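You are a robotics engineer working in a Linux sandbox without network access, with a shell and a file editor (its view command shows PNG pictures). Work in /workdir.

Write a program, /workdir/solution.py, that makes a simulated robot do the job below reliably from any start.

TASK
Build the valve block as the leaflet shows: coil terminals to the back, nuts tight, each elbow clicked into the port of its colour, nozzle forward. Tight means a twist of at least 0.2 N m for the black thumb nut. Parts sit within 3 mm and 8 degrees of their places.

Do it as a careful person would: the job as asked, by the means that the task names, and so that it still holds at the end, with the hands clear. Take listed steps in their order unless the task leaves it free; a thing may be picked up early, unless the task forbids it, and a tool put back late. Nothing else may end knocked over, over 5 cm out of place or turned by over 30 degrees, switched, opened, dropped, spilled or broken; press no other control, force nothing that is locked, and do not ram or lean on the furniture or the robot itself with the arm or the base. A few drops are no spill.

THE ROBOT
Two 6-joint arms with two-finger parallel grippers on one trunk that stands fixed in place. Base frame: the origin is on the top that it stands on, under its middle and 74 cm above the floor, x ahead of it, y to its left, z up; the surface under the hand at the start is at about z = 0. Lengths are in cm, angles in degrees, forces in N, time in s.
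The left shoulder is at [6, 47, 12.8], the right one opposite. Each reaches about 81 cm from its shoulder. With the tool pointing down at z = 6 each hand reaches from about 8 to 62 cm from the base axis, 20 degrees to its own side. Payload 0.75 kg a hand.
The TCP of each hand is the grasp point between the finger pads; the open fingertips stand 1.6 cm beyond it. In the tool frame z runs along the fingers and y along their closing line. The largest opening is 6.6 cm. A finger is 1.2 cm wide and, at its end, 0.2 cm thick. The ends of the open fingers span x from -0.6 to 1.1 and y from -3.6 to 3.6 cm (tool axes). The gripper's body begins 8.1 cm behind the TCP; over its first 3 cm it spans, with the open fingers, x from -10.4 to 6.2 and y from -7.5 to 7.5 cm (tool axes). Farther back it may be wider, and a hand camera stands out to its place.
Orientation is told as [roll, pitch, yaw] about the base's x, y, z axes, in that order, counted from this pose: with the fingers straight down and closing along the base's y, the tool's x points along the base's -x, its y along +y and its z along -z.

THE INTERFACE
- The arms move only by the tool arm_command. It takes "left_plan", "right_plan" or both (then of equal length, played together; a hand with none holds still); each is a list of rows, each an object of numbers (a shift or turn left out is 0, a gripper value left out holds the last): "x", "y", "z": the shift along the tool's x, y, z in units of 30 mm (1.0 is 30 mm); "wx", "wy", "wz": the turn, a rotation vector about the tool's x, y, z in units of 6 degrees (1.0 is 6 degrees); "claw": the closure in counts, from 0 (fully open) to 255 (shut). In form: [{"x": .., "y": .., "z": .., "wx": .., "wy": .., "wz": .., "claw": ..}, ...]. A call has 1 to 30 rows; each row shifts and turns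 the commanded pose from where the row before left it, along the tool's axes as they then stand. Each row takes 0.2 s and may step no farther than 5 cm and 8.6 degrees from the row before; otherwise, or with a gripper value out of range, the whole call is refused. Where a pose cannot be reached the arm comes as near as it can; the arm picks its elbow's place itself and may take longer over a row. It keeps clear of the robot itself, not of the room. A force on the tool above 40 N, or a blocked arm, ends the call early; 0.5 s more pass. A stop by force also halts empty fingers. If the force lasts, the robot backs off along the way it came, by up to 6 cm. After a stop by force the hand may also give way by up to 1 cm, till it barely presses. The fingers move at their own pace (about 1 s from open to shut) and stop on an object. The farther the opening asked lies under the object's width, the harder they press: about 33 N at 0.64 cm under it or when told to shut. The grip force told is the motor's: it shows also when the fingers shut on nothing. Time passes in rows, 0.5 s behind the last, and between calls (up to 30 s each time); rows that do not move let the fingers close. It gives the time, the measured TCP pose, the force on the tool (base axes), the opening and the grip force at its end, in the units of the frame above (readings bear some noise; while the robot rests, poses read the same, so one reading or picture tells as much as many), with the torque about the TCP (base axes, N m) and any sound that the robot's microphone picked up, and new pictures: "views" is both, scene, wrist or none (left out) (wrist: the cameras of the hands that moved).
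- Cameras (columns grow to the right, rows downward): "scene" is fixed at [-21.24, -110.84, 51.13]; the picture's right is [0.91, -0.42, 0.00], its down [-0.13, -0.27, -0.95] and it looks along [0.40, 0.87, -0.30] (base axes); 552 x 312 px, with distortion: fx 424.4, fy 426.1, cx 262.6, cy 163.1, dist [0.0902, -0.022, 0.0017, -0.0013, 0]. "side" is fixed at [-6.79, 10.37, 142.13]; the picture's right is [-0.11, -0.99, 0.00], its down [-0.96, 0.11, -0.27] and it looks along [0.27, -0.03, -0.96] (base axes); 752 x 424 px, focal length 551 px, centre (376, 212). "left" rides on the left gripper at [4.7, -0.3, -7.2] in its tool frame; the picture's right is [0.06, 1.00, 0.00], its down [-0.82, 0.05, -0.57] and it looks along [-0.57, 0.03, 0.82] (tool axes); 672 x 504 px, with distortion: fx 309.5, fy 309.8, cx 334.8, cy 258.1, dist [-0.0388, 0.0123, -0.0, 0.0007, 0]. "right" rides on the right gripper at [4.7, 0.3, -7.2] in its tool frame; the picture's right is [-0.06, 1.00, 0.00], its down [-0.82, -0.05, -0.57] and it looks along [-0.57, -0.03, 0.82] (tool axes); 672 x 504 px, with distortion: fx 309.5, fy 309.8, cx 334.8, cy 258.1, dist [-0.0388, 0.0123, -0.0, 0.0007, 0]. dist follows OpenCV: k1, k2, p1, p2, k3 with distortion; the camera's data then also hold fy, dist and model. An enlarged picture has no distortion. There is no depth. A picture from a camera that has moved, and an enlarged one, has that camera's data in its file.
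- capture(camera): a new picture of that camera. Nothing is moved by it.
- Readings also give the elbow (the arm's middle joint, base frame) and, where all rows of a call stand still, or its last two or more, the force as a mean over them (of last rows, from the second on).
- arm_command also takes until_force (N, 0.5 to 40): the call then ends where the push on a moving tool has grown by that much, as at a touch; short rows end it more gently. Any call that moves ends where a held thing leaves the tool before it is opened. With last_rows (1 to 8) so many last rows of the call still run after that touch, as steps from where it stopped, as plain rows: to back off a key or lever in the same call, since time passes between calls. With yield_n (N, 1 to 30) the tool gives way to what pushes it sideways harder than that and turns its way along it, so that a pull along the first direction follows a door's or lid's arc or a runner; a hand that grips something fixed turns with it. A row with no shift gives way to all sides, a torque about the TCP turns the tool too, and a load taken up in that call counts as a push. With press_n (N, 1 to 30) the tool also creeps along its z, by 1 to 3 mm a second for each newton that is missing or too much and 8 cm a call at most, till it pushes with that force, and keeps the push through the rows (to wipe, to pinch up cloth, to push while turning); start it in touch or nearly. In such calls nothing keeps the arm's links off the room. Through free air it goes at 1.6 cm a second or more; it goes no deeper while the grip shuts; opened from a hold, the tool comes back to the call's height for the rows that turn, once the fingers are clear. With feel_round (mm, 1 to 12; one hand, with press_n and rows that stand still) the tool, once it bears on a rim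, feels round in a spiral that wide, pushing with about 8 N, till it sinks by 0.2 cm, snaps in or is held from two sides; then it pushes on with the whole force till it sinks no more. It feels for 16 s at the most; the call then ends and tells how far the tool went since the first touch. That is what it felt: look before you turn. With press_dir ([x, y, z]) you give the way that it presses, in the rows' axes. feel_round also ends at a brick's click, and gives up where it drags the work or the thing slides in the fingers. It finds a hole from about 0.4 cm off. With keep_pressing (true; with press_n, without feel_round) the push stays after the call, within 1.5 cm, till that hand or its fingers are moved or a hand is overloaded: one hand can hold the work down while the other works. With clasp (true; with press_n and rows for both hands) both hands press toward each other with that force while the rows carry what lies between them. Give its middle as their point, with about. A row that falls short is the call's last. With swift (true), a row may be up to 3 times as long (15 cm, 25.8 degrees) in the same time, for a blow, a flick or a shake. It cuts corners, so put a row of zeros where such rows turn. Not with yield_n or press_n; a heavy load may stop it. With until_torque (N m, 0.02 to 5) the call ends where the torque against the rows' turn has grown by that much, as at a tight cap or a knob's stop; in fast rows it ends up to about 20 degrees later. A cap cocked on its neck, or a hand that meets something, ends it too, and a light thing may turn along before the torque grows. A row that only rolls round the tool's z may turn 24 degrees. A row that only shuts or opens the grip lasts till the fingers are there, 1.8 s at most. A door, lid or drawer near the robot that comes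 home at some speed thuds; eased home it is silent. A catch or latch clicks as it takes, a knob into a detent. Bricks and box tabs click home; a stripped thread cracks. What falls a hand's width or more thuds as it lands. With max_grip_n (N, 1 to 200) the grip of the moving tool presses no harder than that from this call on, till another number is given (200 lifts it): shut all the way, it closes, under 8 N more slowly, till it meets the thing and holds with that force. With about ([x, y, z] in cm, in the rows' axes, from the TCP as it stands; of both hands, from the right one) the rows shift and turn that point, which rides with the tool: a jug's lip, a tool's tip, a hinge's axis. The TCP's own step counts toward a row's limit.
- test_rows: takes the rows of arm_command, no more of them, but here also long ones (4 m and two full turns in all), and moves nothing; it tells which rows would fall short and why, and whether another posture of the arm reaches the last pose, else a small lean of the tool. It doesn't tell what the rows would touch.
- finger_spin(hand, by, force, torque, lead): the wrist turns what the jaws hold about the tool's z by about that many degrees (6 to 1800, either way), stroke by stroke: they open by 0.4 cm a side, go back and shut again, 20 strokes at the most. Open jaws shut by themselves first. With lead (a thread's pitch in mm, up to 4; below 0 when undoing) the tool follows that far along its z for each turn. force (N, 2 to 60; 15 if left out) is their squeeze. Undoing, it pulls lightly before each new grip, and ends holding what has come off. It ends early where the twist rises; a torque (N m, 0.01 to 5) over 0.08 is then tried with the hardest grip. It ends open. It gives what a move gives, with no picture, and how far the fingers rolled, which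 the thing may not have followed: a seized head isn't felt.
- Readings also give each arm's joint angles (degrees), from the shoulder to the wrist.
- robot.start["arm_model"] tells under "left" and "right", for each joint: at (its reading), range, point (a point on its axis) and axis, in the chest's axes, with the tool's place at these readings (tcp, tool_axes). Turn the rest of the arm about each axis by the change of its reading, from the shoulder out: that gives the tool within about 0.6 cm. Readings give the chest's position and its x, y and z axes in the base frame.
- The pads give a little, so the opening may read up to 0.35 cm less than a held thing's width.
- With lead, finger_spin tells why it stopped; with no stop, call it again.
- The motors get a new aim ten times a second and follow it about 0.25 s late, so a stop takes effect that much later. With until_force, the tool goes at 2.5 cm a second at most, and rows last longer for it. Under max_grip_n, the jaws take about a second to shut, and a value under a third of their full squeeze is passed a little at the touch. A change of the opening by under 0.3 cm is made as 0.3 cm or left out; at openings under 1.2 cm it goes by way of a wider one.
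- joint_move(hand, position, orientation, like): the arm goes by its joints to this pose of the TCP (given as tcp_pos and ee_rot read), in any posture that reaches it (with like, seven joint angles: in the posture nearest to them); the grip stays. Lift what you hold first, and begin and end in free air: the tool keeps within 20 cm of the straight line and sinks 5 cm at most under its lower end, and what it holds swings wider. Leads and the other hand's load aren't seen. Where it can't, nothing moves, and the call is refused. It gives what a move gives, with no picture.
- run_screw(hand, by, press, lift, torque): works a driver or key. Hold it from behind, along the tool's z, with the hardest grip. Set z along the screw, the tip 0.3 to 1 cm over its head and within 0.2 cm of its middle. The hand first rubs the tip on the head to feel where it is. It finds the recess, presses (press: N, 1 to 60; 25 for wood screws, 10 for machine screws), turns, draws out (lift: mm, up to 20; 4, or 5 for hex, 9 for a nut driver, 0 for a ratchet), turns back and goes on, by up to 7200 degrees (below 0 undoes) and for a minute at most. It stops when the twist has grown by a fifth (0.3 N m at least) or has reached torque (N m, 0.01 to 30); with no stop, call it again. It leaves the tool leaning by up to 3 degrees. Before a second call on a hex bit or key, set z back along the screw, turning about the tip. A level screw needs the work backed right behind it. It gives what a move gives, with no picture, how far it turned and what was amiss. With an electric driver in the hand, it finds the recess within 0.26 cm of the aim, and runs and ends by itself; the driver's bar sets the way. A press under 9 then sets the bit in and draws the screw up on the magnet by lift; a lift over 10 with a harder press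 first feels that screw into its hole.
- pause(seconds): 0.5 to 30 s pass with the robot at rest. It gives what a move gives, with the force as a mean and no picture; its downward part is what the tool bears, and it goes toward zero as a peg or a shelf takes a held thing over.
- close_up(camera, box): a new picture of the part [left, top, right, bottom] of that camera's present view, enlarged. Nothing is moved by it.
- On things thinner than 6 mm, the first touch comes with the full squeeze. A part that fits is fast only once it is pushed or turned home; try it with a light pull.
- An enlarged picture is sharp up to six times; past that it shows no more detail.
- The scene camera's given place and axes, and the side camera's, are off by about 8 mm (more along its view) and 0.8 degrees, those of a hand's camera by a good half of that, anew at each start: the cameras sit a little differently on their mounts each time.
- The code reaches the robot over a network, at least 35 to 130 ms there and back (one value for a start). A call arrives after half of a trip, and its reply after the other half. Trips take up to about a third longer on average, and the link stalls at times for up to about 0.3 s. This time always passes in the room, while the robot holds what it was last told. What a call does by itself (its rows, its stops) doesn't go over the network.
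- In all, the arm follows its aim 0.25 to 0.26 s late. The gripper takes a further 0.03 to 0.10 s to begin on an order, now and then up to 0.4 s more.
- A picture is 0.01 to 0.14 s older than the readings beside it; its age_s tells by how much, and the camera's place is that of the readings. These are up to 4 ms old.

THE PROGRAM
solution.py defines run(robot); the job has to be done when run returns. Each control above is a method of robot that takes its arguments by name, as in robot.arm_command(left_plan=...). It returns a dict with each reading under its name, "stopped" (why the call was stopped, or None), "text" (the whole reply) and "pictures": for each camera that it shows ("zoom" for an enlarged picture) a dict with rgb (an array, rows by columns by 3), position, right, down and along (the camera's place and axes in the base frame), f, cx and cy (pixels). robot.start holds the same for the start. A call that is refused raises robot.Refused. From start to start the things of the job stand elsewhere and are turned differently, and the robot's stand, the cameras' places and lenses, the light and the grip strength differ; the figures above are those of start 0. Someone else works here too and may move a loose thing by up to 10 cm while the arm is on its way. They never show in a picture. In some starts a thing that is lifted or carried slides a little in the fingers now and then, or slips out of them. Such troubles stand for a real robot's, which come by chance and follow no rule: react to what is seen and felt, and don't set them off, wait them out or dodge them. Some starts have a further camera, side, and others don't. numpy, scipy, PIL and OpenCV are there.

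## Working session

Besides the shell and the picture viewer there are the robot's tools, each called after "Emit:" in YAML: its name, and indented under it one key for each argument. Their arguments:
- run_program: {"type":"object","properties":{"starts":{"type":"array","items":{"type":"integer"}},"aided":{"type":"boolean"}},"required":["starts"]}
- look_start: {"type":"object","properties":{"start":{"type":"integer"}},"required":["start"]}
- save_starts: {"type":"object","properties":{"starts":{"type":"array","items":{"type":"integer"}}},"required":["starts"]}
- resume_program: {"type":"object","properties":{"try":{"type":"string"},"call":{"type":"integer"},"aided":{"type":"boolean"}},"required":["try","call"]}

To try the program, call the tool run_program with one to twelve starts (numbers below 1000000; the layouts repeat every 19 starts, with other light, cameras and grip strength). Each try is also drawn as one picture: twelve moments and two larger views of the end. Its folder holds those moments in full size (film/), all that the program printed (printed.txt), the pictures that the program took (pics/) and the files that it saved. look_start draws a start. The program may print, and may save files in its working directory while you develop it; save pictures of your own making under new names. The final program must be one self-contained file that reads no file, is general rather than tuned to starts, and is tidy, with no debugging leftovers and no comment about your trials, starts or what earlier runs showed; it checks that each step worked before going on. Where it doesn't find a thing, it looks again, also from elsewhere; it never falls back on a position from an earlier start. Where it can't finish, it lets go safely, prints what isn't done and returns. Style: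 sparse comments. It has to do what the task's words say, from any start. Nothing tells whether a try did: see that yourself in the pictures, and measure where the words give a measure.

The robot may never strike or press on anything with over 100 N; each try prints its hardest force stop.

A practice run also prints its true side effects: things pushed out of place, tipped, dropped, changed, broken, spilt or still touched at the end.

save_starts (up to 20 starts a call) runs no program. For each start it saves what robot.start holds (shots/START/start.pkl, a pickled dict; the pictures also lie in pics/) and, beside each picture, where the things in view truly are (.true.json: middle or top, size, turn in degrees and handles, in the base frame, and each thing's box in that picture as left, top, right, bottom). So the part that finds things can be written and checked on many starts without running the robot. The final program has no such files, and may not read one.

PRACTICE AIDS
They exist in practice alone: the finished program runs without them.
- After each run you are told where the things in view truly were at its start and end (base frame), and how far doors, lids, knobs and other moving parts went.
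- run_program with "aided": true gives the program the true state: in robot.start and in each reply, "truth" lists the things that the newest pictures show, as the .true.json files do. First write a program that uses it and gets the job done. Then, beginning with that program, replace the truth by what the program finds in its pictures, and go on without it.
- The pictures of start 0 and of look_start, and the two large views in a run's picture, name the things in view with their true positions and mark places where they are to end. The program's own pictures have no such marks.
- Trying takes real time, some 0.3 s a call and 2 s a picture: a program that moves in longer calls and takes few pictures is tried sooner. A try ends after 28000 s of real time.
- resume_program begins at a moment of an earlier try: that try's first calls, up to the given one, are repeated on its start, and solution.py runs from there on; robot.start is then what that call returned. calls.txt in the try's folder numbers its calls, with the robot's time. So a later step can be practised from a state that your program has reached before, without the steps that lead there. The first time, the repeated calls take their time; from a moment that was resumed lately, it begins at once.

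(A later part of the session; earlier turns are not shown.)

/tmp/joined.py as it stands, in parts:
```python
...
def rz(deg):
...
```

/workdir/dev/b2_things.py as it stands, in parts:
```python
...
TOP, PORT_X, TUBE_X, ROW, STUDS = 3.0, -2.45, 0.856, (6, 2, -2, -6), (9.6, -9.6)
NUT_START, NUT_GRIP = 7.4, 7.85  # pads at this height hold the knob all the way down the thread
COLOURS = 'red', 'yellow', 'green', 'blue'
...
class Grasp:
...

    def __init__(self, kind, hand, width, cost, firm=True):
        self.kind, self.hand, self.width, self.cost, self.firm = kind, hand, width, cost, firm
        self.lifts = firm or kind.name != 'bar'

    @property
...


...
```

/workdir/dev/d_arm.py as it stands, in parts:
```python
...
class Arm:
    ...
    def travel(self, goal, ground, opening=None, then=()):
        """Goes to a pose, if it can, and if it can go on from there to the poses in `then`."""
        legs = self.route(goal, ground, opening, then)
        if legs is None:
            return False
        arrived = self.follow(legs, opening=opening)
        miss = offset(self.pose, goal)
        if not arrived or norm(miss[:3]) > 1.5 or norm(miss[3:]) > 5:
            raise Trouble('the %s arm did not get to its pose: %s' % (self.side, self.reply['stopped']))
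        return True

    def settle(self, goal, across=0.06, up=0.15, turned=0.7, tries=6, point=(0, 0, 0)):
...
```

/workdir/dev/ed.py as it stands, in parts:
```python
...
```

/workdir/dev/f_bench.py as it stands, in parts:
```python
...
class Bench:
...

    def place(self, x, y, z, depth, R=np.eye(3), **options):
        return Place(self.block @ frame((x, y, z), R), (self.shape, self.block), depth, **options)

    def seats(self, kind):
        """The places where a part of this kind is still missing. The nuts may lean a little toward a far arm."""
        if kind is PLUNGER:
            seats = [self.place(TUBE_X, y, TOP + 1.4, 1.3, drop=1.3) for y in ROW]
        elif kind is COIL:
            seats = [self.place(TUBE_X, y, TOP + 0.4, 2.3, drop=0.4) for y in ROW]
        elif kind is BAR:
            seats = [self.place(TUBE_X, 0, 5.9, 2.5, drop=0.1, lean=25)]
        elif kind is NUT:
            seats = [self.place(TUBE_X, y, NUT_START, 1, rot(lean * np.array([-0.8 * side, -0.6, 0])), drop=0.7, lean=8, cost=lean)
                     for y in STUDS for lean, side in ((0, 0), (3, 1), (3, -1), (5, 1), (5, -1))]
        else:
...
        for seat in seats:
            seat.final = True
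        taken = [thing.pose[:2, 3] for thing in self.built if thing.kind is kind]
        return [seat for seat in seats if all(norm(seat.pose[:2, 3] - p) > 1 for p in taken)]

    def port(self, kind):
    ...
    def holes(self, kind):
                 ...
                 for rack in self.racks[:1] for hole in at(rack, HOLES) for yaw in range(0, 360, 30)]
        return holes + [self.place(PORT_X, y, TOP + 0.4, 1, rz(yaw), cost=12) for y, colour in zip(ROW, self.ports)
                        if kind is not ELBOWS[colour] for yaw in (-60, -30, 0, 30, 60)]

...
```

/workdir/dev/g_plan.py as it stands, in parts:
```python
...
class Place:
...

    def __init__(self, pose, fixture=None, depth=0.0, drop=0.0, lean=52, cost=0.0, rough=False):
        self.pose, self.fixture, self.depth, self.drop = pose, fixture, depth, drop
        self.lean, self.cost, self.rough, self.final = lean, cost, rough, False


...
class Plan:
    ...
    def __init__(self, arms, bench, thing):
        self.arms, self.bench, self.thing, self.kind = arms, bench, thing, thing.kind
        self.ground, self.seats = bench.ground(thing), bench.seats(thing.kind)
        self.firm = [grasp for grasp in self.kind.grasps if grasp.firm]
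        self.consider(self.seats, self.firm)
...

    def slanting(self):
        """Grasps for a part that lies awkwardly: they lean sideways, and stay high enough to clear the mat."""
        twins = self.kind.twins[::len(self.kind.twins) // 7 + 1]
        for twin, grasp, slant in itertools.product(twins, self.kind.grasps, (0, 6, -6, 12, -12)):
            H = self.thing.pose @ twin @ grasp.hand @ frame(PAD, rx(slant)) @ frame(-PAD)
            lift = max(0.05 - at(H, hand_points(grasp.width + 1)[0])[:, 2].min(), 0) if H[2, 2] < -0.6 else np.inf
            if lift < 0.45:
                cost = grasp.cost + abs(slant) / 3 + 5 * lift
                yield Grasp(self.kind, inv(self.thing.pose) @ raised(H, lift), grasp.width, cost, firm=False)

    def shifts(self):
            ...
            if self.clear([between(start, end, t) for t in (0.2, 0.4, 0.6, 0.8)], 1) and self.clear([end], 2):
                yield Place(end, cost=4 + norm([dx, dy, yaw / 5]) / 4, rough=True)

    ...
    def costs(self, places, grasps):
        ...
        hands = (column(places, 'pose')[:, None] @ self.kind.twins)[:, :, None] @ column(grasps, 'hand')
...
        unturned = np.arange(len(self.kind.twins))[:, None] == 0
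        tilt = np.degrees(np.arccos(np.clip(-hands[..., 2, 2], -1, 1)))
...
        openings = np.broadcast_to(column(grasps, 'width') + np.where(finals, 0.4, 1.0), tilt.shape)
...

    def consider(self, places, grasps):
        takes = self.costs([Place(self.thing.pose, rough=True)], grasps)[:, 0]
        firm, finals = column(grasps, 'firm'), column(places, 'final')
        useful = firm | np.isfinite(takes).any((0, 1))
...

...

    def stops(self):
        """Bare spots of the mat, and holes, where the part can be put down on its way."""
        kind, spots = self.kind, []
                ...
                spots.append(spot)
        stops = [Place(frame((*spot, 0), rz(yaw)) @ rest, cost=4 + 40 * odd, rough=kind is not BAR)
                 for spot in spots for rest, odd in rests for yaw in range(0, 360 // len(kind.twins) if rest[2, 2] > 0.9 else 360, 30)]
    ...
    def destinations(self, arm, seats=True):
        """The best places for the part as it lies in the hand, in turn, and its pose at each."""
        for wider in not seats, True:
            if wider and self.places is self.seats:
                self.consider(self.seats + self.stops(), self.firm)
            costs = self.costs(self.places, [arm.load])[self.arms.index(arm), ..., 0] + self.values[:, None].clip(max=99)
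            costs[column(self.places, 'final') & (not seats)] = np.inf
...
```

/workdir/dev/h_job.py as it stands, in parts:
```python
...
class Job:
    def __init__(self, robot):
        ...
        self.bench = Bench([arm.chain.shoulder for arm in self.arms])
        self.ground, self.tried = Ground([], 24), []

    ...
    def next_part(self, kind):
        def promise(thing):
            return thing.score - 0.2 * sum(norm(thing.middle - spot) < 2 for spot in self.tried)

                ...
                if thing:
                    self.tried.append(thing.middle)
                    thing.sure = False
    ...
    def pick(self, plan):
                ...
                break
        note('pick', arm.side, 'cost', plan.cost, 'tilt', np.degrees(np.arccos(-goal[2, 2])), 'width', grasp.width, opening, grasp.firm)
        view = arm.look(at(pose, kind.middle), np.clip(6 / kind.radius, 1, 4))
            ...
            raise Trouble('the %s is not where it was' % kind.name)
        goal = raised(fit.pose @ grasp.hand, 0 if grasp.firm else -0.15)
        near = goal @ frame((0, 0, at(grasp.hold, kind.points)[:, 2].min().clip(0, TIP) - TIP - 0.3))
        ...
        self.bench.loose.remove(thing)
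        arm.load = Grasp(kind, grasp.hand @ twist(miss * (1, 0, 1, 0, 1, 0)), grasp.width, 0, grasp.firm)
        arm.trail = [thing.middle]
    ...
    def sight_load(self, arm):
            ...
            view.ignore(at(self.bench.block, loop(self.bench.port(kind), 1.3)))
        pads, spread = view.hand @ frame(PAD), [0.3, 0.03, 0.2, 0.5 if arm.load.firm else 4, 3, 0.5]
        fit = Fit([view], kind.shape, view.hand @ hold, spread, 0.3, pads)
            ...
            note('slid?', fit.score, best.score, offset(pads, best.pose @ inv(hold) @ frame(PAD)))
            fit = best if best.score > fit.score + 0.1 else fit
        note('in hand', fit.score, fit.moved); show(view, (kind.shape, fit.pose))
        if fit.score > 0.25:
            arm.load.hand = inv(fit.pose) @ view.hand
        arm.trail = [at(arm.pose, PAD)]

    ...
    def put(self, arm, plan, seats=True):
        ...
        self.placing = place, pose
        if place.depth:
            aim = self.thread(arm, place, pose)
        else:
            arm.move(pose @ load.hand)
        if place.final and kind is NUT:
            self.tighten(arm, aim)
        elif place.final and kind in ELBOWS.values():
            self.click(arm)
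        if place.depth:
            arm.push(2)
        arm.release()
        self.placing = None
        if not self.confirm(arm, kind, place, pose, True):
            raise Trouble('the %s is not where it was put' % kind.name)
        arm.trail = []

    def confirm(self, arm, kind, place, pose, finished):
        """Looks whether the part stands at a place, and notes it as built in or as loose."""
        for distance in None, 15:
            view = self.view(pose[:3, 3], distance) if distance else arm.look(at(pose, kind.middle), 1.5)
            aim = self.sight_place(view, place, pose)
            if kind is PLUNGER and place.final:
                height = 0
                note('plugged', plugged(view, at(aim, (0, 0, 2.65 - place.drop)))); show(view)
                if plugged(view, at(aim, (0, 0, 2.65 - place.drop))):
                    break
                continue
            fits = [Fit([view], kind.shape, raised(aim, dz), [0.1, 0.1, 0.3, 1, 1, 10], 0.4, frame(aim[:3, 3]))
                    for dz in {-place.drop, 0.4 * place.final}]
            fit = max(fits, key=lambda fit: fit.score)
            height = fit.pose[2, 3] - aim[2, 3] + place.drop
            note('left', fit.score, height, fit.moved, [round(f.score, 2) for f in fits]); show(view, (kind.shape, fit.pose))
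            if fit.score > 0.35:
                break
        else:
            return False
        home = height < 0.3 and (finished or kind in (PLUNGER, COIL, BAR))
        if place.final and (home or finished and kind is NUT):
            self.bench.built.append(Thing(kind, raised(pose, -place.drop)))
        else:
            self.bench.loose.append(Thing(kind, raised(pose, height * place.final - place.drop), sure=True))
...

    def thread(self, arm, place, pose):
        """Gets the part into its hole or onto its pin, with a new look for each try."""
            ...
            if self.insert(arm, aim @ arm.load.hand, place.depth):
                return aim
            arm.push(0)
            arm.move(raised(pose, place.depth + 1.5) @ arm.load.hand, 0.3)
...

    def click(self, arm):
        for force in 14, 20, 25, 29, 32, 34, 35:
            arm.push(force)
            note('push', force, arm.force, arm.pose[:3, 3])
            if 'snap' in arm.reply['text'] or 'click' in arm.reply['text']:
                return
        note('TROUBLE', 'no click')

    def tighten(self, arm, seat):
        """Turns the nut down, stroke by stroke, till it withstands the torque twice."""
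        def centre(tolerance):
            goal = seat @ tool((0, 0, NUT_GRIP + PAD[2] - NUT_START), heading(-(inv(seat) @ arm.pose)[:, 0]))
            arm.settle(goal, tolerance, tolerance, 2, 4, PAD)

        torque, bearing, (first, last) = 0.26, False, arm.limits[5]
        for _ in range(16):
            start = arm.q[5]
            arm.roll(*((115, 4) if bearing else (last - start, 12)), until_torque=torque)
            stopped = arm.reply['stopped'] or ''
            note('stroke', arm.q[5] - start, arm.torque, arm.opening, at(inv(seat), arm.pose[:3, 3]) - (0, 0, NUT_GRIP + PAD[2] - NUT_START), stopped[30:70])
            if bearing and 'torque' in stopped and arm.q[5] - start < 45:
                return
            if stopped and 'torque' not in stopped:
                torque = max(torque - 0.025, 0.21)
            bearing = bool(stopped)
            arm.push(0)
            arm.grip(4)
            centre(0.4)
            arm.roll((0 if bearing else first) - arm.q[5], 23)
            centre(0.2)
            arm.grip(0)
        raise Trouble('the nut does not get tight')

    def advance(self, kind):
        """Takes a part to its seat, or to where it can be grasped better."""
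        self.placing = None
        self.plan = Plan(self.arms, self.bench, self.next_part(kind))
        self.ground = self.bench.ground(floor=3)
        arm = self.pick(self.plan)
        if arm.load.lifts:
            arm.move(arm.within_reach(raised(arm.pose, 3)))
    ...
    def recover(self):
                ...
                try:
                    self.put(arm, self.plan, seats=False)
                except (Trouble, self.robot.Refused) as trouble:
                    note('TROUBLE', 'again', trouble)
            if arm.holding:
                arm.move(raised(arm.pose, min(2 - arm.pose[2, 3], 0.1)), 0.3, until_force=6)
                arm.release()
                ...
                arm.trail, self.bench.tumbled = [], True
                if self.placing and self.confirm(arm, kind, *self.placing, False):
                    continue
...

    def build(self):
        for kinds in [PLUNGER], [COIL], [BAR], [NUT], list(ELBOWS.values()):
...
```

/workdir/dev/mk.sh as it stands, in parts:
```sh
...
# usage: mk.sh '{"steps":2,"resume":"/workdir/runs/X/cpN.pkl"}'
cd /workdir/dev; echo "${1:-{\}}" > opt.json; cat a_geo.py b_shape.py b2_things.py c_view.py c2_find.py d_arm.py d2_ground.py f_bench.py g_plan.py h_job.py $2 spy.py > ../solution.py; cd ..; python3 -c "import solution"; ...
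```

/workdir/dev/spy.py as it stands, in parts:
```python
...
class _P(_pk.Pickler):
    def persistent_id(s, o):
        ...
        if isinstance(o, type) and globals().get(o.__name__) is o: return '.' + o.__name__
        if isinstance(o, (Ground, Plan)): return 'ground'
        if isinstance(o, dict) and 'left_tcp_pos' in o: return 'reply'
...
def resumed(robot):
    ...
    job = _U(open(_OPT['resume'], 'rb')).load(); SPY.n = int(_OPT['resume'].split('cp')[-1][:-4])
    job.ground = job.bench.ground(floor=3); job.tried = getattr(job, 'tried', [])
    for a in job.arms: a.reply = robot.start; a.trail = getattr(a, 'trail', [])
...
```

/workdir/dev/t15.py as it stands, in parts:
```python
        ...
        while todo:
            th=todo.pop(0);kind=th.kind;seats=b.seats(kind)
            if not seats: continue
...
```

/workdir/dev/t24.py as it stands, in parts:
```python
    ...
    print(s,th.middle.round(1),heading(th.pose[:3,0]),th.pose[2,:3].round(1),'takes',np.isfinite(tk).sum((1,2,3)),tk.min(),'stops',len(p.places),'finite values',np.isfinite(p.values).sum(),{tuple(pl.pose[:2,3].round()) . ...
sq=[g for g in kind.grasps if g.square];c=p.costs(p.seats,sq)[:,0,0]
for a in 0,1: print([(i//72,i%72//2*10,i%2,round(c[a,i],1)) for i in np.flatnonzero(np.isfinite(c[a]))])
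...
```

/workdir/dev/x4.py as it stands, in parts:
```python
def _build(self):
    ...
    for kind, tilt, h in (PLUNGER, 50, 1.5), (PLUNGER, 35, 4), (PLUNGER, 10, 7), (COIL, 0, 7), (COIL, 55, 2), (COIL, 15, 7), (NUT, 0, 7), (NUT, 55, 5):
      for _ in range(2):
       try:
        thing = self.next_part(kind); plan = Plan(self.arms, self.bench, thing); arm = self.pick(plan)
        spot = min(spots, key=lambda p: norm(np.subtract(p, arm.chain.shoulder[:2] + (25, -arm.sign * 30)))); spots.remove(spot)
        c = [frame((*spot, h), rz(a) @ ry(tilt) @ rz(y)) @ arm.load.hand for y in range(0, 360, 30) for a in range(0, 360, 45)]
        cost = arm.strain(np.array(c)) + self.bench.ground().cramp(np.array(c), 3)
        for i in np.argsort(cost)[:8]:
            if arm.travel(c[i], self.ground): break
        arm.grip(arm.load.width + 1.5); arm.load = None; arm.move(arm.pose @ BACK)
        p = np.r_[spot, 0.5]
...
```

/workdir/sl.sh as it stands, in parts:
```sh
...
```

```bash
cd /workdir; ./sl.sh 037_start9 840 945 '#' 150 | grep -v target; echo; ./sl.sh 037_start12 385 400 '#' 150;  echo; ./sl.sh 037_start14 535 600 '#' 170
```

```text
 # 847 INSERTED 0: 0.3 0.3 -0.08 4.9 F1; 0: 0.8 0.2 0.10 4.6 F2; 0: 1.7 0.3 -0.12 3.8 F3; 0: -0.5 0.7 0.13 2.7 F2; 0: -0.3 0.4 0.10 1.3 F1; 0: -0.4 0.
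 # 851 left 0.84 -0.02 [-0.01 -0.01 -0.02 -0.07 0.77 -3.14 0. ] [(0.84)]
 # 851 === checkpoint green elbow
 # 853 pick right cost 0.83 tilt 0.0 width 1.6 3.4 True
 # 854 hover 0.82 [-0.05 -0.02 -0.01 -0.04 0.19 -3.22 0. ]
 # 857 gripped [ 0.08 -0.03 0.15 0.04 0.28 0.19] 1.49 1.6 [1. 1.5 3.4]
 # 859 in hand 0.71 [-0.05 0. -0.08 0.21 0.27 -0.25 -0.01]
 # 861 put final [23.71 -7.01 3. ] 1.4 0.0
 # 862 in hand 0.71 [0.16 0.01 0.2 0.03 1.5 0.1 0.02]
 # 875 INSERTED 0: -0.1 0.7 -0.31 1.6 F0; 0: 0.3 1.7 -0.10 1.6 F1; 0: 0.3 1.8 0.00 1.6 F6; 1: -0.3 0.7 0.40 1.4 F1; 1: -1.4 0.5 0.11 0.3 F10; 2: -2.4 
 # 876 push 14 [-0.5 -0.9 13.7] [23.69 -7.05 5.45]
 # 877 push 20 [-1.2 -2.5 19.2] [23.7 -7.05 5.43]
 # 878 push 25 [-0.1 1.3 24.7] [23.71 -7.08 5.42]
 # 879 push 29 [ 0.3 2.4 27.3] [23.71 -7.08 5.41]
 # 880 push 32 [-0.4 1.6 29.7] [23.74 -7.06 5.32]
 # 884 left 0.55 -0.0 [ 0.01 0.01 -0. 0.2 -0.03 -0.16 0. ] [(0.55), (0.54)]
 # 884 === checkpoint blue elbow
 # 889 inspect blue elbow [ 48.74 -38.16 0.8 ] 0.83/0.90/0.0 0.83/0.25/0.0 0.65/0.93/0.0 0.61/0.33/0.0 0.61/0.26/0.0 [-0.04 -0.02 -0.01 0.06 0.15 4.96
 # 891 pick right cost 17.55 tilt 0.16 width 3.3 5.1 True
 # 892 hover 0.97 [ 0.02 0.03 -0.02 0.17 0.19 0.06 0.01]
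 # 897 gripped [ 0.13 -0.17 0.19 0.47 0.36 -0.02] 3.17 3.3 [-4.8 -1.3 0.1]
 # 899 in hand 0.94 [ 0.07 0. 0.06 -0.04 1.06 -0.18 0. ]
 # 901 put stop [ 26.82 -31.82 0.8 ] 0.0 4
 # 902 in hand 0.85 [-0.02 0. 0.04 0.04 -0.28 -0.03 0. ]
 # 906 left 0.91 0.19 [ 0.04 0.25 0.19 -0.23 0.7 -0.08 0.02] [(0.91)]
 # 906 === checkpoint blue elbow
 # 909 pick right cost 11.69 tilt 50.0 width 3.2 5.0 True
 # 910 hover 0.98 [ 0.19 0.23 -0. -0.27 0.24 0.14 -0. ]
 # 914 gripped [ 0.09 0.06 -0.08 -0.25 0.05 0.57] 3.07 3.2 [-0.4 0.7 2.3]
 # 916 in hand 0.94 [ 0.09 0. -0.06 0.32 0.74 0.11 -0.01]
 # 919 put stop [ 32.63 -30.29 1.87] 1.3 2
 # 920 in hand 0.96 [ 0.01 0. -0.02 -0.03 -0.07 0.13 -0. ]
 # 929 INSERTED 0: -0.8 0.0 0.25 0.9 F-0; 0: 0.1 -0.3 -0.00 -1.8 F0; 0: 0.2 -0.3 -0.23 -3.5 F-0; 0: -0.0 -0.1 -0.04 -5.9 F1; 0: 0.1 -0.1 0.07 -9.3 F0;
 # 933 left 0.88 -0.04 [-0.01 -0.02 -0.04 -0.68 0.4 -3.2 -0. ] [(0.88)]
 # 933 === checkpoint blue elbow
 # 939 inspect blue elbow [55.49 42.83 0.8 ] 0.49/0.04/0.0 0.47/0.06/0.0 0.46/0.07/0.0 0.45/0.04/0.0 0.42/0.07/0.0 [-0.06 0.2 -0. 0. 0. 5.82 0. ]
 # 939 TROUBLE no view of the point [59. 48. 1.]
 # 939 === checkpoint blue elbow

 # 387 target 0.73 212 [-0.01 -0.03 0. 0. 0.19 -0.21 -0. ]
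 # 387 left 0.54 -0.02 [ 0.01 -0.01 -0.02 -0.12 0.39 -0.28 0. ] [(0.54), (0.23)]
 # 387 === checkpoint bar
 # 393 inspect bar [49.8 4.9 0.45] 0.83/0.76/0.0 0.82/0.76/0.0 0.18/0.06/0.0 0.17/0.09/0.0 0.14/0.09/0.0 [-0.03 0.23 0.01 -0.07 -0.62 1.56 -0. ]
 # 393 TROUBLE no grasp brings the bar to its seat
 # 393 === checkpoint bar
 # 397 inspect bar [49.8 4.92 0.45] 0.83/0.79/0.0 0.83/0.79/0.0 0.18/0.10/0.0 0.17/0.08/0.0 0.14/0.08/0.0 [-0.01 0.19 0. 0.03 -0.67 1.62 -0. ]
 # 397 TROUBLE no grasp brings the bar to its seat
 # 397 === checkpoint bar

 # 535 stroke 9.69 -0.11 2.61 [-0.19 -0.08 -0.11] the torque grew by the amount asked; the
 # 539 target 0.83 50 [ 0.03 0.02 -0.01 -0.01 -0.06 0.1 0. ]
 # 539 left 0.44 0.06 [ 0.01 0.01 0.06 -0.94 -0.18 -0.89 -0. ] [(0.44), (0.44)]
 # 539 === checkpoint red elbow
 # 545 inspect red elbow [ 36.49 -17.81 0.8 ] 0.90/0.57/0.0 0.84/0.41/0.0 0.66/0.66/0.0 0.62/0.46/0.0 0.62/0.23/0.0 [ 0.06 -0.08 0.01 -0.02 -0.07 -4.15 -0.01]
 # 547 pick right cost 25.51 tilt 12.07 width 3.3 4.7 False
 # 548 hover 0.46 [ 0.05 0.05 0. -0.13 0.41 1.36 -0. ]
 # 551 gripped [ 0.04 0.01 -0.08 -0.01 -0.23 -0.37] 3.31 3.3 [-1.2 0.4 5.2]
 # 553 in hand 0.61 [ 0.06 -0.07 -0.28 -1.02 5.97 -0.06 -0.01]
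 # 553 TROUBLE there is nowhere to put the red elbow
 # 553 TROUBLE again there is nowhere to put the red elbow
 # 559 === checkpoint red elbow
 # 563 inspect red elbow [ 36.61 -17.93 0.8 ] 0.87/0.55/0.0 0.85/0.40/0.0 0.67/0.67/0.0 0.63/0.47/0.0 0.63/0.29/0.0 [-0.01 -0.06 0.02 -0.09 -0.12 -5.29 -0.01]
 # 565 pick right cost 25.51 tilt 12.13 width 3.3 4.3 False
 # 566 hover 0.54 [ 0.05 0.01 0.02 -0.13 0.42 1.73 -0.01]
 # 570 gripped [ 0.15 -0.02 -0.04 0.1 -0.17 0.08] 3.28 3.3 [0.6 1.3 3.5]
 # 572 in hand 0.65 [-0.01 -0.07 -0.19 2.57 4.9 -0.34 -0.01]
 # 572 TROUBLE there is nowhere to put the red elbow
 # 572 TROUBLE again there is nowhere to put the red elbow
 # 578 === checkpoint red elbow
 # 582 inspect red elbow [ 36.61 -18.01 0.8 ] 0.90/0.56/0.0 0.84/0.37/0.0 0.66/0.67/0.0 0.63/0.19/0.0 0.63/0.41/0.0 [ 0.06 0.01 0.02 -0.16 -0.16 -4.71 -0.01]
 # 584 pick right cost 25.28 tilt 13.2 width 3.3 4.3 False
 # 585 hover 0.51 [ 0.1 0.05 -0.02 -0.05 -0.12 -0.36 0.01]
 # 589 gripped [ 0.09 0.01 -0.1 0.1 0.24 0.34] 3.31 3.3 [-2. -0.1 1.2]
 # 591 in hand 0.58 [ 0.11 -0.07 -0.23 2.88 4.45 0.32 -0.01]
 # 593 put stop [ 32.82 -33.82 0.8 ] 0.0 4
 # 594 in hand 0.52 [-0.05 -0.05 0.03 -1.21 7.43 -1. 0.01]
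 # 596 put stop [ 32.82 -33.82 0.8 ] 0.0 4
 # 597 in hand 0.66 [ 0.01 -0. -0.02 -0.46 4.69 -1.25 -0. ]
```

```bash
cd /workdir; grep -h -B1 -E "#.* push [0-9]+ " runs/037_start*/spy.txt | grep -A1 -E "snap|click[^>]" | grep "#" | awk '{print $4}' | sort | uniq -c | tr '\n' ' '; grep -c "no click" runs/037_start*/spy.txt | tr '\n' ' '; grep -h -oE "\| [^|]*(snap|click)[^|>]*$|[a-z ]*sound[^|]*" runs/037_start*/spy.txt | sed -E 's/[0-9.]+//g' | sort | uniq -c; cd dev; cat > t33.py <<'E'
from off import *
exec(code(*ALL))
job=checkpoint_job(globals(),'/workdir/runs/037_start12/cp393.pkl');b=job.bench
th=[t for t in b.loose if t.kind is BAR][0];print(th.pose.round(2),b.fixed[-1][0].round(2),b.block[:3,3])
print([(t['name'],t['centre'],t['size'],t.get('yaw')) for t in truth(12) if 'leaf' in t['name']])
p=Plan(job.arms,b,th);print(p.cost,len(list(p.shifts())),len(p.choices),len(p.firm))
t=p.costs([Place(th.pose,rough=True)],p.choices)
for a,_,tw,g in np.argwhere(np.isfinite(t))[:30]: print(a,g,p.choices[g].firm,t[a,0,tw,g].round(1),(th.pose@p.choices[g].hand)[:3,2].round(2),(th.pose@p.choices[g].hand)[:3,3].round(1))
print([(offset(th.pose,pl.pose).round().tolist(),v.round(1)) for pl,v in zip(p.places,p.values) if pl.rough])
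from PIL import Image
H=p.ground.maps[0];im=np.uint8(np.clip(H*12,0,255));im[H>0]=np.maximum(im[H>0],50)
c=Ground.cells(at(th.pose,along(BAR.points,.2)[0]));im[c[:,0],c[:,1]]=255
V=views(globals(),'037_start12',393)
o=Image.new('RGB',(1400,560));o.paste(Image.fromarray(im[::-1,::-1][50:610,250:950]),(0,0));o.paste(Image.fromarray(V[max(k for k in V if k<393)].raw),(700,0));o.save('/tmp/a.png')
E
python3 t33.py
```

```text
      6 25      12 29       3 32       1 34 runs/037_start12/spy.txt:0 runs/037_start14/spy.txt:0 runs/037_start18/spy.txt:0 runs/037_start2/spy.txt:0 runs/037_start3/spy.txt:0 runs/037_start4/spy.txt:0 runs/037_start8/spy.txt:0 runs/037_start9/spy.txt:0 [[-1.   -0.03 -0.01 49.77]
 [ 0.03 -1.    0.    5.13]
 [-0.01  0.    1.    0.01]
 [ 0.    0.    0.    1.  ]] [[ 1.   -0.    0.   55.11]
 [ 0.    1.    0.   11.02]
 [ 0.    0.    1.    0.  ]
 [ 0.    0.    0.    1.  ]] [41.127  0.004  0.   ]
[('leaflet', [64.1, 10.7, 13.3], [42.0, 19.3, 26.5], -91.0)]
inf 3 326 228
0 228 False 3.1 [ 0.11 -0.09 -0.99] [49.7  7.9  1.9]
0 229 False 3.5 [ 0.11 -0.09 -0.99] [49.7  8.5  1.9]
0 230 False 6.6 [ 0.2  -0.63 -0.75] [49.6  8.6  2.1]
0 231 False 4.9 [ 0.2  -0.5  -0.84] [49.6  8.4  2.1]
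0 232 False 5.5 [ 0.2  -0.5  -0.84] [49.6  8.9  1.8]
0 233 False 3.8 [ 0.11 -0.34 -0.93] [49.7  8.2  2. ]
0 234 False 3.3 [ 0.11 -0.18 -0.98] [49.7  8.   2. ]
0 235 False 3.7 [ 0.11 -0.18 -0.98] [49.7  8.6  1.9]
0 236 False 3.1 [ 0.11 -0.09 -0.99] [49.8 10.9  1.9]
0 237 False 3.5 [ 0.11 -0.09 -0.99] [49.8 11.5  1.9]
0 238 False 3.1 [ 0.12  0.08 -0.99] [49.8 10.7  1.9]
0 239 False 3.3 [ 0.22  0.08 -0.97] [49.7 10.7  2. ]
0 240 False 3.5 [ 0.12  0.08 -0.99] [49.8 11.3  1.9]
0 241 False 6.0 [ 0.2  -0.63 -0.75] [49.7 11.6  2.1]
0 242 False 3.6 [ 0.2  -0.5  -0.84] [49.7 11.4  2.1]
0 243 False 4.1 [ 0.2  -0.5  -0.84] [49.7 11.9  1.8]
0 244 False 3.8 [ 0.11 -0.34 -0.93] [49.8 11.2  2. ]
0 245 False 4.0 [ 0.21 -0.34 -0.92] [49.7 11.2  2.2]
0 246 False 4.3 [ 0.21 -0.34 -0.92] [49.7 11.8  2. ]
0 247 False 3.3 [ 0.11 -0.18 -0.98] [49.8 11.   2. ]
0 248 False 3.6 [ 0.11 -0.18 -0.98] [49.8 11.6  1.9]
0 249 False 2.9 [ 0.12 -0.   -0.99] [49.8 10.8  1.8]
0 250 False 3.3 [ 0.22 -0.01 -0.98] [49.7 10.8  2. ]
0 251 False 3.3 [ 0.12 -0.   -0.99] [49.8 11.4  1.8]
0 252 False 3.1 [ 0.11 -0.09 -0.99] [49.9 13.9  1.9]
0 253 False 1.4 [ 0.22 -0.09 -0.97] [49.7 13.9  2.1]
0 254 False 3.5 [ 0.11 -0.09 -0.99] [49.9 14.5  1.9]
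0 255 False 1.7 [ 0.22 -0.09 -0.97] [49.8 14.5  2. ]
0 256 False 3.1 [ 0.12  0.08 -0.99] [49.9 13.7  1.9]
0 257 False 3.3 [ 0.22  0.08 -0.97] [49.7 13.7  2. ]
[([-0.0, 8.0, -0.0, 0.0, 0.0, 0.0], np.float64(inf)), ([-0.0, 4.0, -0.0, 0.0, 0.0, 0.0], np.float64(inf)), ([0.0, 0.0, 0.0, 0.0, 0.0, 0.0], np.float64(inf))]
```

View /tmp/a.png

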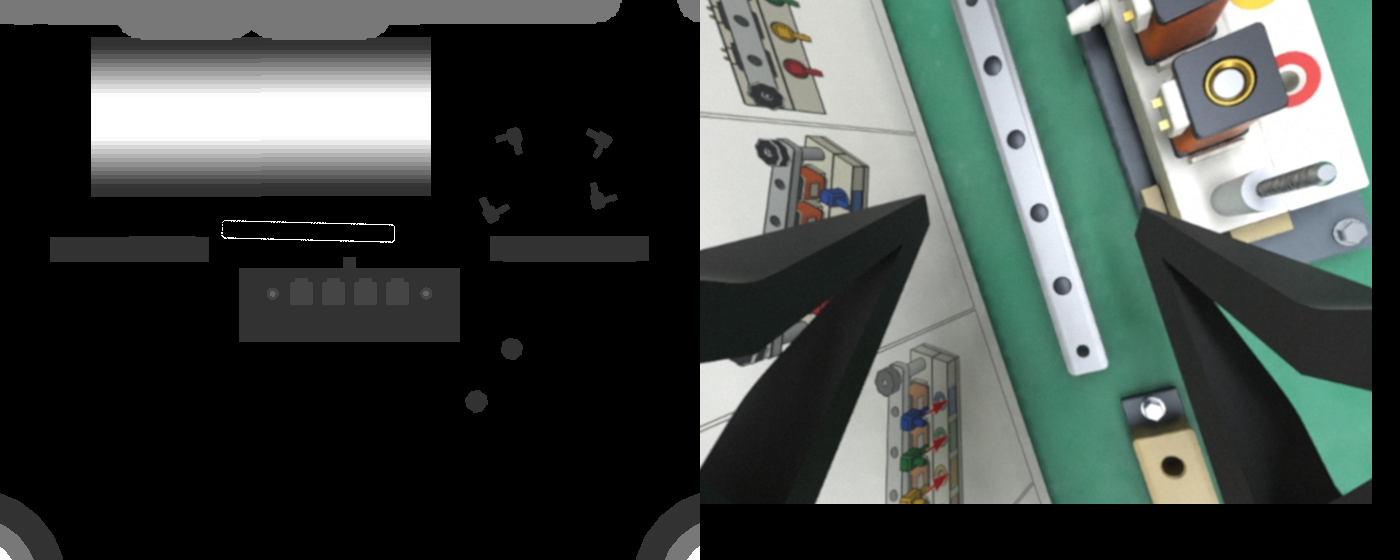

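```bash
cd /workdir; grep -h -B12 -A1 -E "#.* push 34 " runs/037_start*/spy.txt | grep -E "# .*push|snap|click " | cut -c1-260; grep -E "# .* drag" runs/037_start*/spy.txt | cut -c1-120; grep -h -E "click>push" runs/037_start2/spy.txt | cut -d']' -f4- | sort | uniq -c | sort -rn | head -5
```

```text
   # 735 push 14 [-1.3 -2.  11.3] [28.57  1.98  5.6 ]
   # 736 push 20 [-0.5 -3.1 18.1] [28.55  1.97  5.57]
   # 737 push 25 [ 2.8  3.9 20.1] [28.53  1.96  5.54]
   # 738 push 29 [ 0.5 -1.4 25.7] [28.52  1.96  5.51]
   # 739 push 32 [ 2.5  5.6 30.7] [28.52  1.98  5.47]
740 1120.5 advance>put>click>push>play>play arm_command {'right_plan': 3} [27.93, 3.03, 5.41] [4.9, -4.7, -4.7] [1.7, 3.3, 30.6] 1.48 heard: snap
   # 740 push 34 [ 1.7  3.3 30.6] [28.56  1.95  5.08]
runs/037_start18/spy.txt:   # 354 drag [ 3.54 -8.22  0.03 -0.13  0.01 20.  ]
runs/037_start4/spy.txt:   # 355 drag [-2.75 -8.51  0.01  0.    0.    0.  ]
runs/037_start8/spy.txt:   # 375 drag [ -2.36  -8.63   0.    -0.2    0.05 -20.  ]
runs/037_start9/spy.txt:   # 373 drag [ 4.   -0.14  0.03  0.    0.    0.  ]
     11  1.48 
      4  1.48 heard: snap
```

```bash
cd /workdir/dev; python3 - <<'E'
import json,glob,re
from off import *
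exec(code(*ALL))
job=checkpoint_job(globals(),'/workdir/runs/037_start3/cp169.pkl');print(job.arms[0].limits.T, job.arms[0].chain.crook)
for l in open('/workdir/runs/037_start3/moves.txt'):
    m=json.loads(l)
    if np.abs(np.array(m[3])-m[5]).max()>3: print(m)
E
grep -h "out of reach" ../runs/037*/spy.txt | sed -E 's/.*(advance|prepare)>([a-z_>]*)>follow.*row [0-9]+ \(row [0-9]+: (.*)/\2 \3/' | cut -c1-170 | sort | uniq -c | sort -rn | head -20
```

```text
[[ -75.5  -99.     7.  -170.  -100.  -170. ]
 [  63.    65.   173.   170.   121.   170. ]] 11.21530095355021
['left', [-47.151, 41.142, 51.822, 0.926, 88.623, -28.975], [0.043, -0.55, -0.144, 0.086, 0.086, -0.35], [-7.327, 37.662, 57.148, -0.763, 100.221, -4.061], [-0.0, 0.291, 2.941, 0.021, -3.231, 0.105], [-9.668, 44.947, 24.708, -2.286, 124.615, -6.307], 3, False, []]
['right', [49.808, 16.364, 104.015, 0.223, 55.294, -9.243], [0.204, -0.55, -0.4, -0.2, -0.155, 0.347], [54.453, 51.468, 28.93, -3.755, 91.228, 29.872], [0.095, 0.744, -1.508, -0.081, 0.681, 0.797], [54.561, 53.31, 25.224, -3.783, 93.702, 29.515], 2, True, []]
['right', [53.648, 58.601, 19.101, -1.06, 97.916, -169.23], [-0.031, 0.55, -0.4, 0.2, 0.25, 0.197], [53.672, 59.78, 11.192, -1.074, 104.645, -169.264], [0.004, -0.451, -0.0, -0.001, 0.451, 0.0], [53.714, 56.973, 17.163, -1.247, 100.902, -169.762], 1, False, [0.6]]
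      1 put>thread>move>follow the arm would meet the robot's body; short by 1.9 cm and 2.0 degrees)
      1 put>thread>move>follow the arm would meet the robot's body; short by 0.8 cm and 2.0 degrees)
      1 put>thread>move>follow the arm would meet the robot's body; short by 0.3 cm and 0.0 degrees)
      1 put>thread>insert>move>follow the arm would meet the robot's body; short by 0.8 cm and 1.0 degrees)
      1 put>thread>insert>move>follow the arm would meet the robot's body; short by 0.6 cm and 0.0 degrees)
      1 put>thread>insert>move>follow the arm would meet the robot's body; short by 0.5 cm and 0.0 degrees)
      1 next_part>inspect>view>travel>follow joint 5 at its end (1 is at the shoulder); short by 0.9 cm and 1.0 degrees)
      1 1924 3391.2 recover>release>move>follow>follow>play>play arm_command {'right_plan': 5} [19.2, -1.51, 5.77] [4.4, -12.2, -2.4] [-6.3, -7.5, 1.4] 2.05 right hand out of rea
      1 1922 3389.2 recover>move>follow>follow>play>play arm_command {'right_plan': 7, 'until_force': 6} [17.76, -1.69, 5.67] [3.1, -11.0, -0.8] [-11.8, -10.9, 9.2] 1.5 right han
```

```bash
cd /workdir/dev; python3 - <<'E'
from ed import sub
import re
sub('b2_things.py',
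 ('''    """The hand's pose on a part. One that is not firm only serves to shift the part; the long bar is then dragged."""

    def __init__(self, kind, hand, width, cost, firm=True):
        self.kind, self.hand, self.width, self.cost, self.firm = kind, hand, width, cost, firm
        self.lifts = firm or kind.name != 'bar'
''', '''    """The hand's pose on a part. Some can only drag it; some are not square to its sides and only serve to shift it."""

    def __init__(self, kind, hand, width, cost, lifts=True, square=True):
        self.kind, self.hand, self.width, self.cost, self.lifts, self.square = kind, hand, width, cost, lifts, square
'''))
sub('d_arm.py',
 ('''        legs = self.route(goal, ground, opening, then)
        if legs is None:
            return False
        arrived = self.follow(legs, opening=opening)
        miss = offset(self.pose, goal)
        if not arrived or norm(miss[:3]) > 1.5 or norm(miss[3:]) > 5:
            raise Trouble('the %s arm did not get to its pose: %s' % (self.side, self.reply['stopped']))
        return True
''', '''        for _ in range(2):
            legs = self.route(goal, ground, opening, then)
            if legs is None:
                return False
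            if not self.follow(legs, opening=opening):
                break
            miss = offset(self.pose, goal)
            if norm(miss[:3]) < 1.5 and norm(miss[3:]) < 5:
                return True
        raise Trouble('the %s arm did not get to its pose' % self.side)
'''))
sub('f_bench.py',
 ('''    def seats(self, kind):
        """The places where a part of this kind is still missing. The nuts may lean a little toward a far arm."""
        if kind is PLUNGER:
            seats = [self.place(TUBE_X, y, TOP + 1.4, 1.3, drop=1.3) for y in ROW]
        elif kind is COIL:
            seats = [self.place(TUBE_X, y, TOP + 0.4, 2.3, drop=0.4) for y in ROW]
        elif kind is BAR:
            seats = [self.place(TUBE_X, 0, 5.9, 2.5, drop=0.1, lean=25)]
        elif kind is NUT:
            seats = [self.place(TUBE_X, y, NUT_START, 1, rot(lean * np.array([-0.8 * side, -0.6, 0])), drop=0.7, lean=8, cost=lean)
                     for y in STUDS for lean, side in ((0, 0), (3, 1), (3, -1), (5, 1), (5, -1))]
        else:
            seats = [self.place(*self.port(kind), 1.4)]
        for seat in seats:
            seat.final = True
        taken = [thing.pose[:2, 3] for thing in self.built if thing.kind is kind]
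        return [seat for seat in seats if all(norm(seat.pose[:2, 3] - p) > 1 for p in taken)]
''', '''    def seats(self, kind):
        if kind is PLUNGER:
            return [self.place(TUBE_X, y, TOP + 1.4, 1.3, drop=1.3) for y in ROW]
        if kind is COIL:
            return [self.place(TUBE_X, y, TOP + 0.4, 2.3, drop=0.4) for y in ROW]
        if kind is BAR:
            return [self.place(TUBE_X, 0, 5.9, 2.5, drop=0.1, lean=25)]
        if kind is NUT:
            return [self.place(TUBE_X, y, NUT_START, 1, drop=0.7, lean=35) for y in STUDS]
        return [self.place(*self.port(kind), 1.4)]

    def vacancies(self, kind):
        taken = [thing.pose[:2, 3] for thing in self.built if thing.kind is kind]
        return [seat for seat in self.seats(kind) if all(norm(seat.pose[:2, 3] - p) > 1 for p in taken)]
'''),
 ('''    def place(self, x, y, z, depth, R=np.eye(3), **options):
        return Place(self.block @ frame((x, y, z), R), (self.shape, self.block), depth, **options)
''', '''    def place(self, x, y, z, depth, yaw=0, final=True, **options):
        return Place(self.block @ frame((x, y, z), rz(yaw)), (self.shape, self.block), depth, final=final, **options)
'''),
 ("TOP + 0.4, 1, rz(yaw), cost=12)", "TOP + 0.4, 1, yaw, False, cost=12)"))
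sub('g_plan.py',
 ('''cost=0.0, rough=False):''', '''cost=0.0, final=False, near=False):'''),
 ("self.lean, self.cost, self.rough, self.final = lean, cost, rough, False", "self.lean, self.cost, self.final, self.near = lean, cost, final, near"),
 ("bench.seats(thing.kind)", "bench.vacancies(thing.kind)"),
 ("if grasp.firm]", "if grasp.lifts]"),
 ('''        twins = self.kind.twins[::len(self.kind.twins) // 7 + 1]
        for twin, grasp, slant in itertools.product(twins, self.kind.grasps, (0, 6, -6, 12, -12)):
            H = self.thing.pose @ twin @ grasp.hand''', '''        for grasp, slant in itertools.product(self.kind.grasps, (0, 6, -6, 12, -12)):
            H = self.thing.pose @ grasp.hand'''),
 ("cost = grasp.cost + abs(slant) / 3 + 5 * lift", "cost = grasp.cost + abs(slant) / 3 + 5 * lift + 4 * grasp.lifts"),
 ("grasp.width, cost, firm=False)", "grasp.width, cost, grasp.lifts, False)"),
 ("/ 4, rough=True)", "/ 4, near=True)"),
 ('''        leans, finals, rough = (column(places, name)[:, None, None] for name in ('lean', 'final', 'rough'))
''', '''        leans, finals, near, depths = (column(places, name)[:, None, None] for name in ('lean', 'final', 'near', 'depth'))
'''),
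 ("allowed = (tilt < leans) & (column(grasps, 'firm') | rough & unturned)", "allowed = (tilt < leans) & np.where(column(grasps, 'lifts'), column(grasps, 'square') | (depths == 0), near & unturned)"),
 ("Place(self.thing.pose, rough=True)", "Place(self.thing.pose, near=True)"),
 ("firm, finals = column(grasps, 'firm')", "firm, finals = column(grasps, 'square')"),
 ('''    def stops(self):
        """Bare''', '''    def stops(self, drop=0.0):
        """Bare'''),
 ('''Place(frame((*spot, 0), rz(yaw)) @ rest, cost=4 + 40 * odd, rough=kind is not BAR)''', '''Place(frame((*spot, drop), rz(yaw)) @ rest, drop=drop, cost=4 + 40 * odd)'''),
 ('''        for wider in not seats, True:
            if wider and self.places is self.seats:
                self.consider(self.seats + self.stops(), self.firm)
''', '''        for drop in None, 0, 0.6:
            if drop is not None:
                self.consider(self.seats + self.stops(drop), self.firm)
'''))
s=open('h_job.py').read()
a=s.index("        if place.depth:\n            aim = self.thread"); b=s.index("    def thread(")
s=s[:a]+'''        if place.depth:
            self.thread(arm, place, pose)
        else:
            arm.move(pose @ load.hand)
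        clicks = place.final and kind in ELBOWS.values()
        if clicks:
            self.click(arm)
            self.bench.built.append(Thing(kind, pose))
            self.placing, arm.trail = None, []
        if place.depth:
            arm.push(2)
        arm.release()
        self.placing = None
        if not clicks and not self.confirm(arm, kind, place, pose):
            raise Trouble('the %s is not where it was put' % kind.name)
        arm.trail = []

    def sight_left(self, arm, kind, place, pose):
        """How high over its rest a part stands that was left at a place; None if it is not there."""
        for distance in None, 15:
            view = self.view(pose[:3, 3], distance) if distance else arm.look(at(pose, kind.middle), 1.5)
            rest = raised(self.sight_place(view, place, pose), -place.drop)
            if kind is PLUNGER and place.final:
                note('plugged', plugged(view, at(rest, (0, 0, 2.65)))); show(view)
                if plugged(view, at(rest, (0, 0, 2.65))):
                    return 0
                continue
            fits = [Fit([view], kind.shape, raised(rest, dz), [0.1, 0.1, 0.3, 1, 1, 10], 0.4, frame(rest[:3, 3]))
                    for dz in {0, (place.drop + 0.4) * place.final}]
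            fit = max(fits, key=lambda fit: fit.score)
            note('left', fit.score, fit.pose[2, 3] - rest[2, 3], fit.moved, [round(f.score, 2) for f in fits]); show(view, (kind.shape, fit.pose))
            if fit.score > 0.35:
                return fit.pose[2, 3] - rest[2, 3]
        return None

    def confirm(self, arm, kind, place, pose):
        """Looks whether the part stands at a place, and notes it as built in or as loose."""
        height = self.sight_left(arm, kind, place, pose)
        if height is None:
            return False
        if place.final and (kind is NUT or height < 0.3 and kind not in ELBOWS.values()):
            self.bench.built.append(Thing(kind, raised(pose, -place.drop)))
        else:
            self.bench.loose.append(Thing(kind, raised(pose, height * place.final - place.drop), sure=True))
        return True

'''+s[b:]
a=s.index("    def click("); b=s.index("    def advance(")
s=s[:a]+'''    def click(self, arm):
        for force in 14, 20, 25, 29, 32, 34, 36, 30, 35, 37:
            if force == 30:
                arm.stir(PAD, 0.1, 2)
            else:
                arm.push(force)
            note('push', force, arm.force, arm.pose[:3, 3])
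            if 'snap' in arm.reply['text'] or 'click' in arm.reply['text']:
                return
        arm.push(0)
        raise Trouble('the %s does not click' % arm.load.kind.name)

    def tighten(self, seat):
        """Tightens a nut with the arm that reaches it best. The hand leans no more than the reach needs."""
        pads, options = at(seat.pose, (0, 0, NUT_GRIP - NUT_START)), []
        for arm, lean in itertools.product(self.arms, np.arange(0, 9, 0.5)):
            hand = tool(pads, heading(pads - arm.chain.shoulder), -lean) @ frame((0, 0, -PAD[2]))
            options.append((arm.strain(hand) + lean + 20 * max(1.4 - arm.joints(hand)[1], 0), arm, hand))
        _, arm, hand = min(options, key=lambda option: option[0])
        note('tighten', arm.side, np.degrees(np.arccos(-hand[2, 2])), arm.joints(hand)[1])
        if not self.use(arm).travel(hand @ BACK, self.ground, NUT_OPEN):
            raise Trouble('the nut is out of reach')
        hand = self.sight_place(arm.look(), seat, hand)
        arm.move(hand, 0.3)
        tight = self.screw(arm, hand)
        arm.move(arm.pose @ BACK)
        height = self.sight_left(arm, NUT, seat, seat.pose)
        if not tight or height is not None and height > 0.4:
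            raise Trouble('the nut does not get tight')

    def screw(self, arm, hand):
        """Turns the nut down, stroke by stroke, till it withstands the torque twice."""
        def centre(tolerance):
            goal = hand @ frame(R=rz(heading((inv(hand) @ arm.pose)[:, 0])))
            arm.settle(goal, tolerance, tolerance, 2, 4, PAD)

        torque, bearing, (first, last) = 0.26, False, arm.limits[5]
        for _ in range(14):
            centre(0.4)
            arm.roll((0 if bearing else first) - arm.q[5], 23)
            centre(0.2)
            arm.grip(0)
            if abs(arm.opening - NUT.grasps[0].width) > 0.35:
                arm.grip(NUT_OPEN)
                break
            start = arm.q[5]
            arm.roll(*((115, 4) if bearing else (last - start, 12)), until_torque=torque)
            stopped, turned = arm.reply['stopped'] or '', arm.q[5] - start
            note('stroke', turned, arm.torque, arm.opening, (arm.pose - hand)[:3, 3], stopped[30:70])
            arm.push(0)
            arm.grip(NUT_OPEN)
            if bearing and 'torque' in stopped and turned < 45:
                return True
            if stopped and 'torque' not in stopped:
                torque = max(torque - 0.025, 0.21)
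            bearing = bool(stopped)
        return False

'''+s[b:]
a=s.index("    def build(")
s=s[:a]+'''    def attempt(self, step, *arguments):
        try:
            step(*arguments)
        except (Trouble, self.robot.Refused) as trouble:
            note('TROUBLE', trouble)
            self.trouble = trouble
            return False
        return True

    def fit_all(self, kinds):
        tries = dict.fromkeys(kinds, 0)
        while missing := [kind for kind in kinds if self.bench.vacancies(kind)]:
            kind = min(missing, key=lambda kind: tries[kind] // 6)
            if tries[kind] > 8 + 2 * kind.count:
                raise Trouble('gave up on the %s: %s' % (kind.name, self.trouble))
            tries[kind] += 1
            checkpoint(self, kind.name)
            if not self.attempt(self.advance, kind):
                self.attempt(self.recover)
            self.ground = self.bench.ground(floor=3)

    def build(self):
        for kind in PLUNGER, COIL, BAR, NUT:
            self.fit_all([kind])
        for seat in self.bench.seats(NUT)[self.tight:]:
            checkpoint(self, 'tighten')
            if not any(self.attempt(self.tighten, seat) for _ in range(4)):
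                raise self.trouble
            self.tight += 1
        self.fit_all(list(ELBOWS.values()))


def run(robot):
    job = resumed(robot)
    if job is None:
        job = Job(robot)
        job.prepare()
    if not job.attempt(job.build):
        note('NOT DONE', job.trouble)
    for arm in job.arms:
        job.attempt(job.park, arm)
'''
open('h_job.py','w').write(s)
sub('h_job.py',
 ("self.ground, self.tried = Ground([], 24), []", "self.ground, self.tried, self.tight, self.trouble = Ground([], 24), [], 0, None"),
 ("for spot in self.tried)", "for other, spot in self.tried if other is kind)"),
 ("self.tried.append(thing.middle)", "self.tried.append((kind, thing.middle))"),
 ("grasp.width, opening, grasp.firm)", "grasp.width, opening, grasp.lifts, grasp.square)"),
 ("0 if grasp.firm else -0.15", "0 if grasp.square else -0.15"),
 ("grasp.width, 0, grasp.firm)", "grasp.width, 0, grasp.lifts, grasp.square)"),
 ("0.5 if arm.load.firm else 4", "0.5 if arm.load.square else 4"),
 ('''            fit = best if best.score > fit.score + 0.1 else fit
''', '''            fit = best if best.score > fit.score + 0.1 else fit
        for _ in range(3):
            if np.abs(fit.moved[:6] / spread).max() > 2:
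                fit = Fit([view], kind.shape, fit.pose, spread, 0.3, pads)
'''),
 ("                return aim\n", "                return\n"),
 ("self.confirm(arm, kind, *self.placing, False)", "self.confirm(arm, kind, *self.placing)"),
 ('''                try:
                    self.put(arm, self.plan, seats=False)
                except (Trouble, self.robot.Refused) as trouble:
                    note('TROUBLE', 'again', trouble)
''', '''                self.attempt(self.put, arm, self.plan, False)
'''))
sub('b2_things.py', ("NUT_START, NUT_GRIP = 7.4, 7.85  #", "NUT_START, NUT_OPEN = 7.4, 4.4\nNUT_GRIP = 7.85  #"))
sub('spy.py', ("job.tried = getattr(job, 'tried', [])", "job.tried = [t for t in job.tried if len(t) == 2]; job.tight = getattr(job, 'tight', 0); job.trouble = None"),
 ("if isinstance(o, (Ground, Plan)):", "if isinstance(o, (Ground, Plan, Exception)):"))
s=open('t15.py').read().replace('g.firm','g.square').replace('b.seats(','b.vacancies(');open('t15.py','w').write(s)
E
python3 t33.py >/dev/null 2>&1; python3 t15.py 12 14 & python3 t15.py 18 3; wait; ./mk.sh '{}'; grep -E "checkpoint nut" ../runs/037_start3/spy.txt | head -3
```

```text
18 p0 p1 p0 p1 c13 c10* c2 c2 b26*/ n3 n3 e26* e22* e14R e18* 13s
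12 p0 p0 p1 p2 c1 c2 c3 c7* b19*/ n1 n5 e22* e18* e12R e17* 30s
3 p0 p0 p0 p0 c1 c1 c1 c4 b2 n1 n2 e22R e23R e23* e13R 21s
14 p0 p0 p0 p1 c10 c5 c1 c3 b3 n1 n3 e30*/ e18* e12R e17* 19s
   # 397 === checkpoint nut
   # 477 === checkpoint nut
   # 486 === checkpoint nut
```

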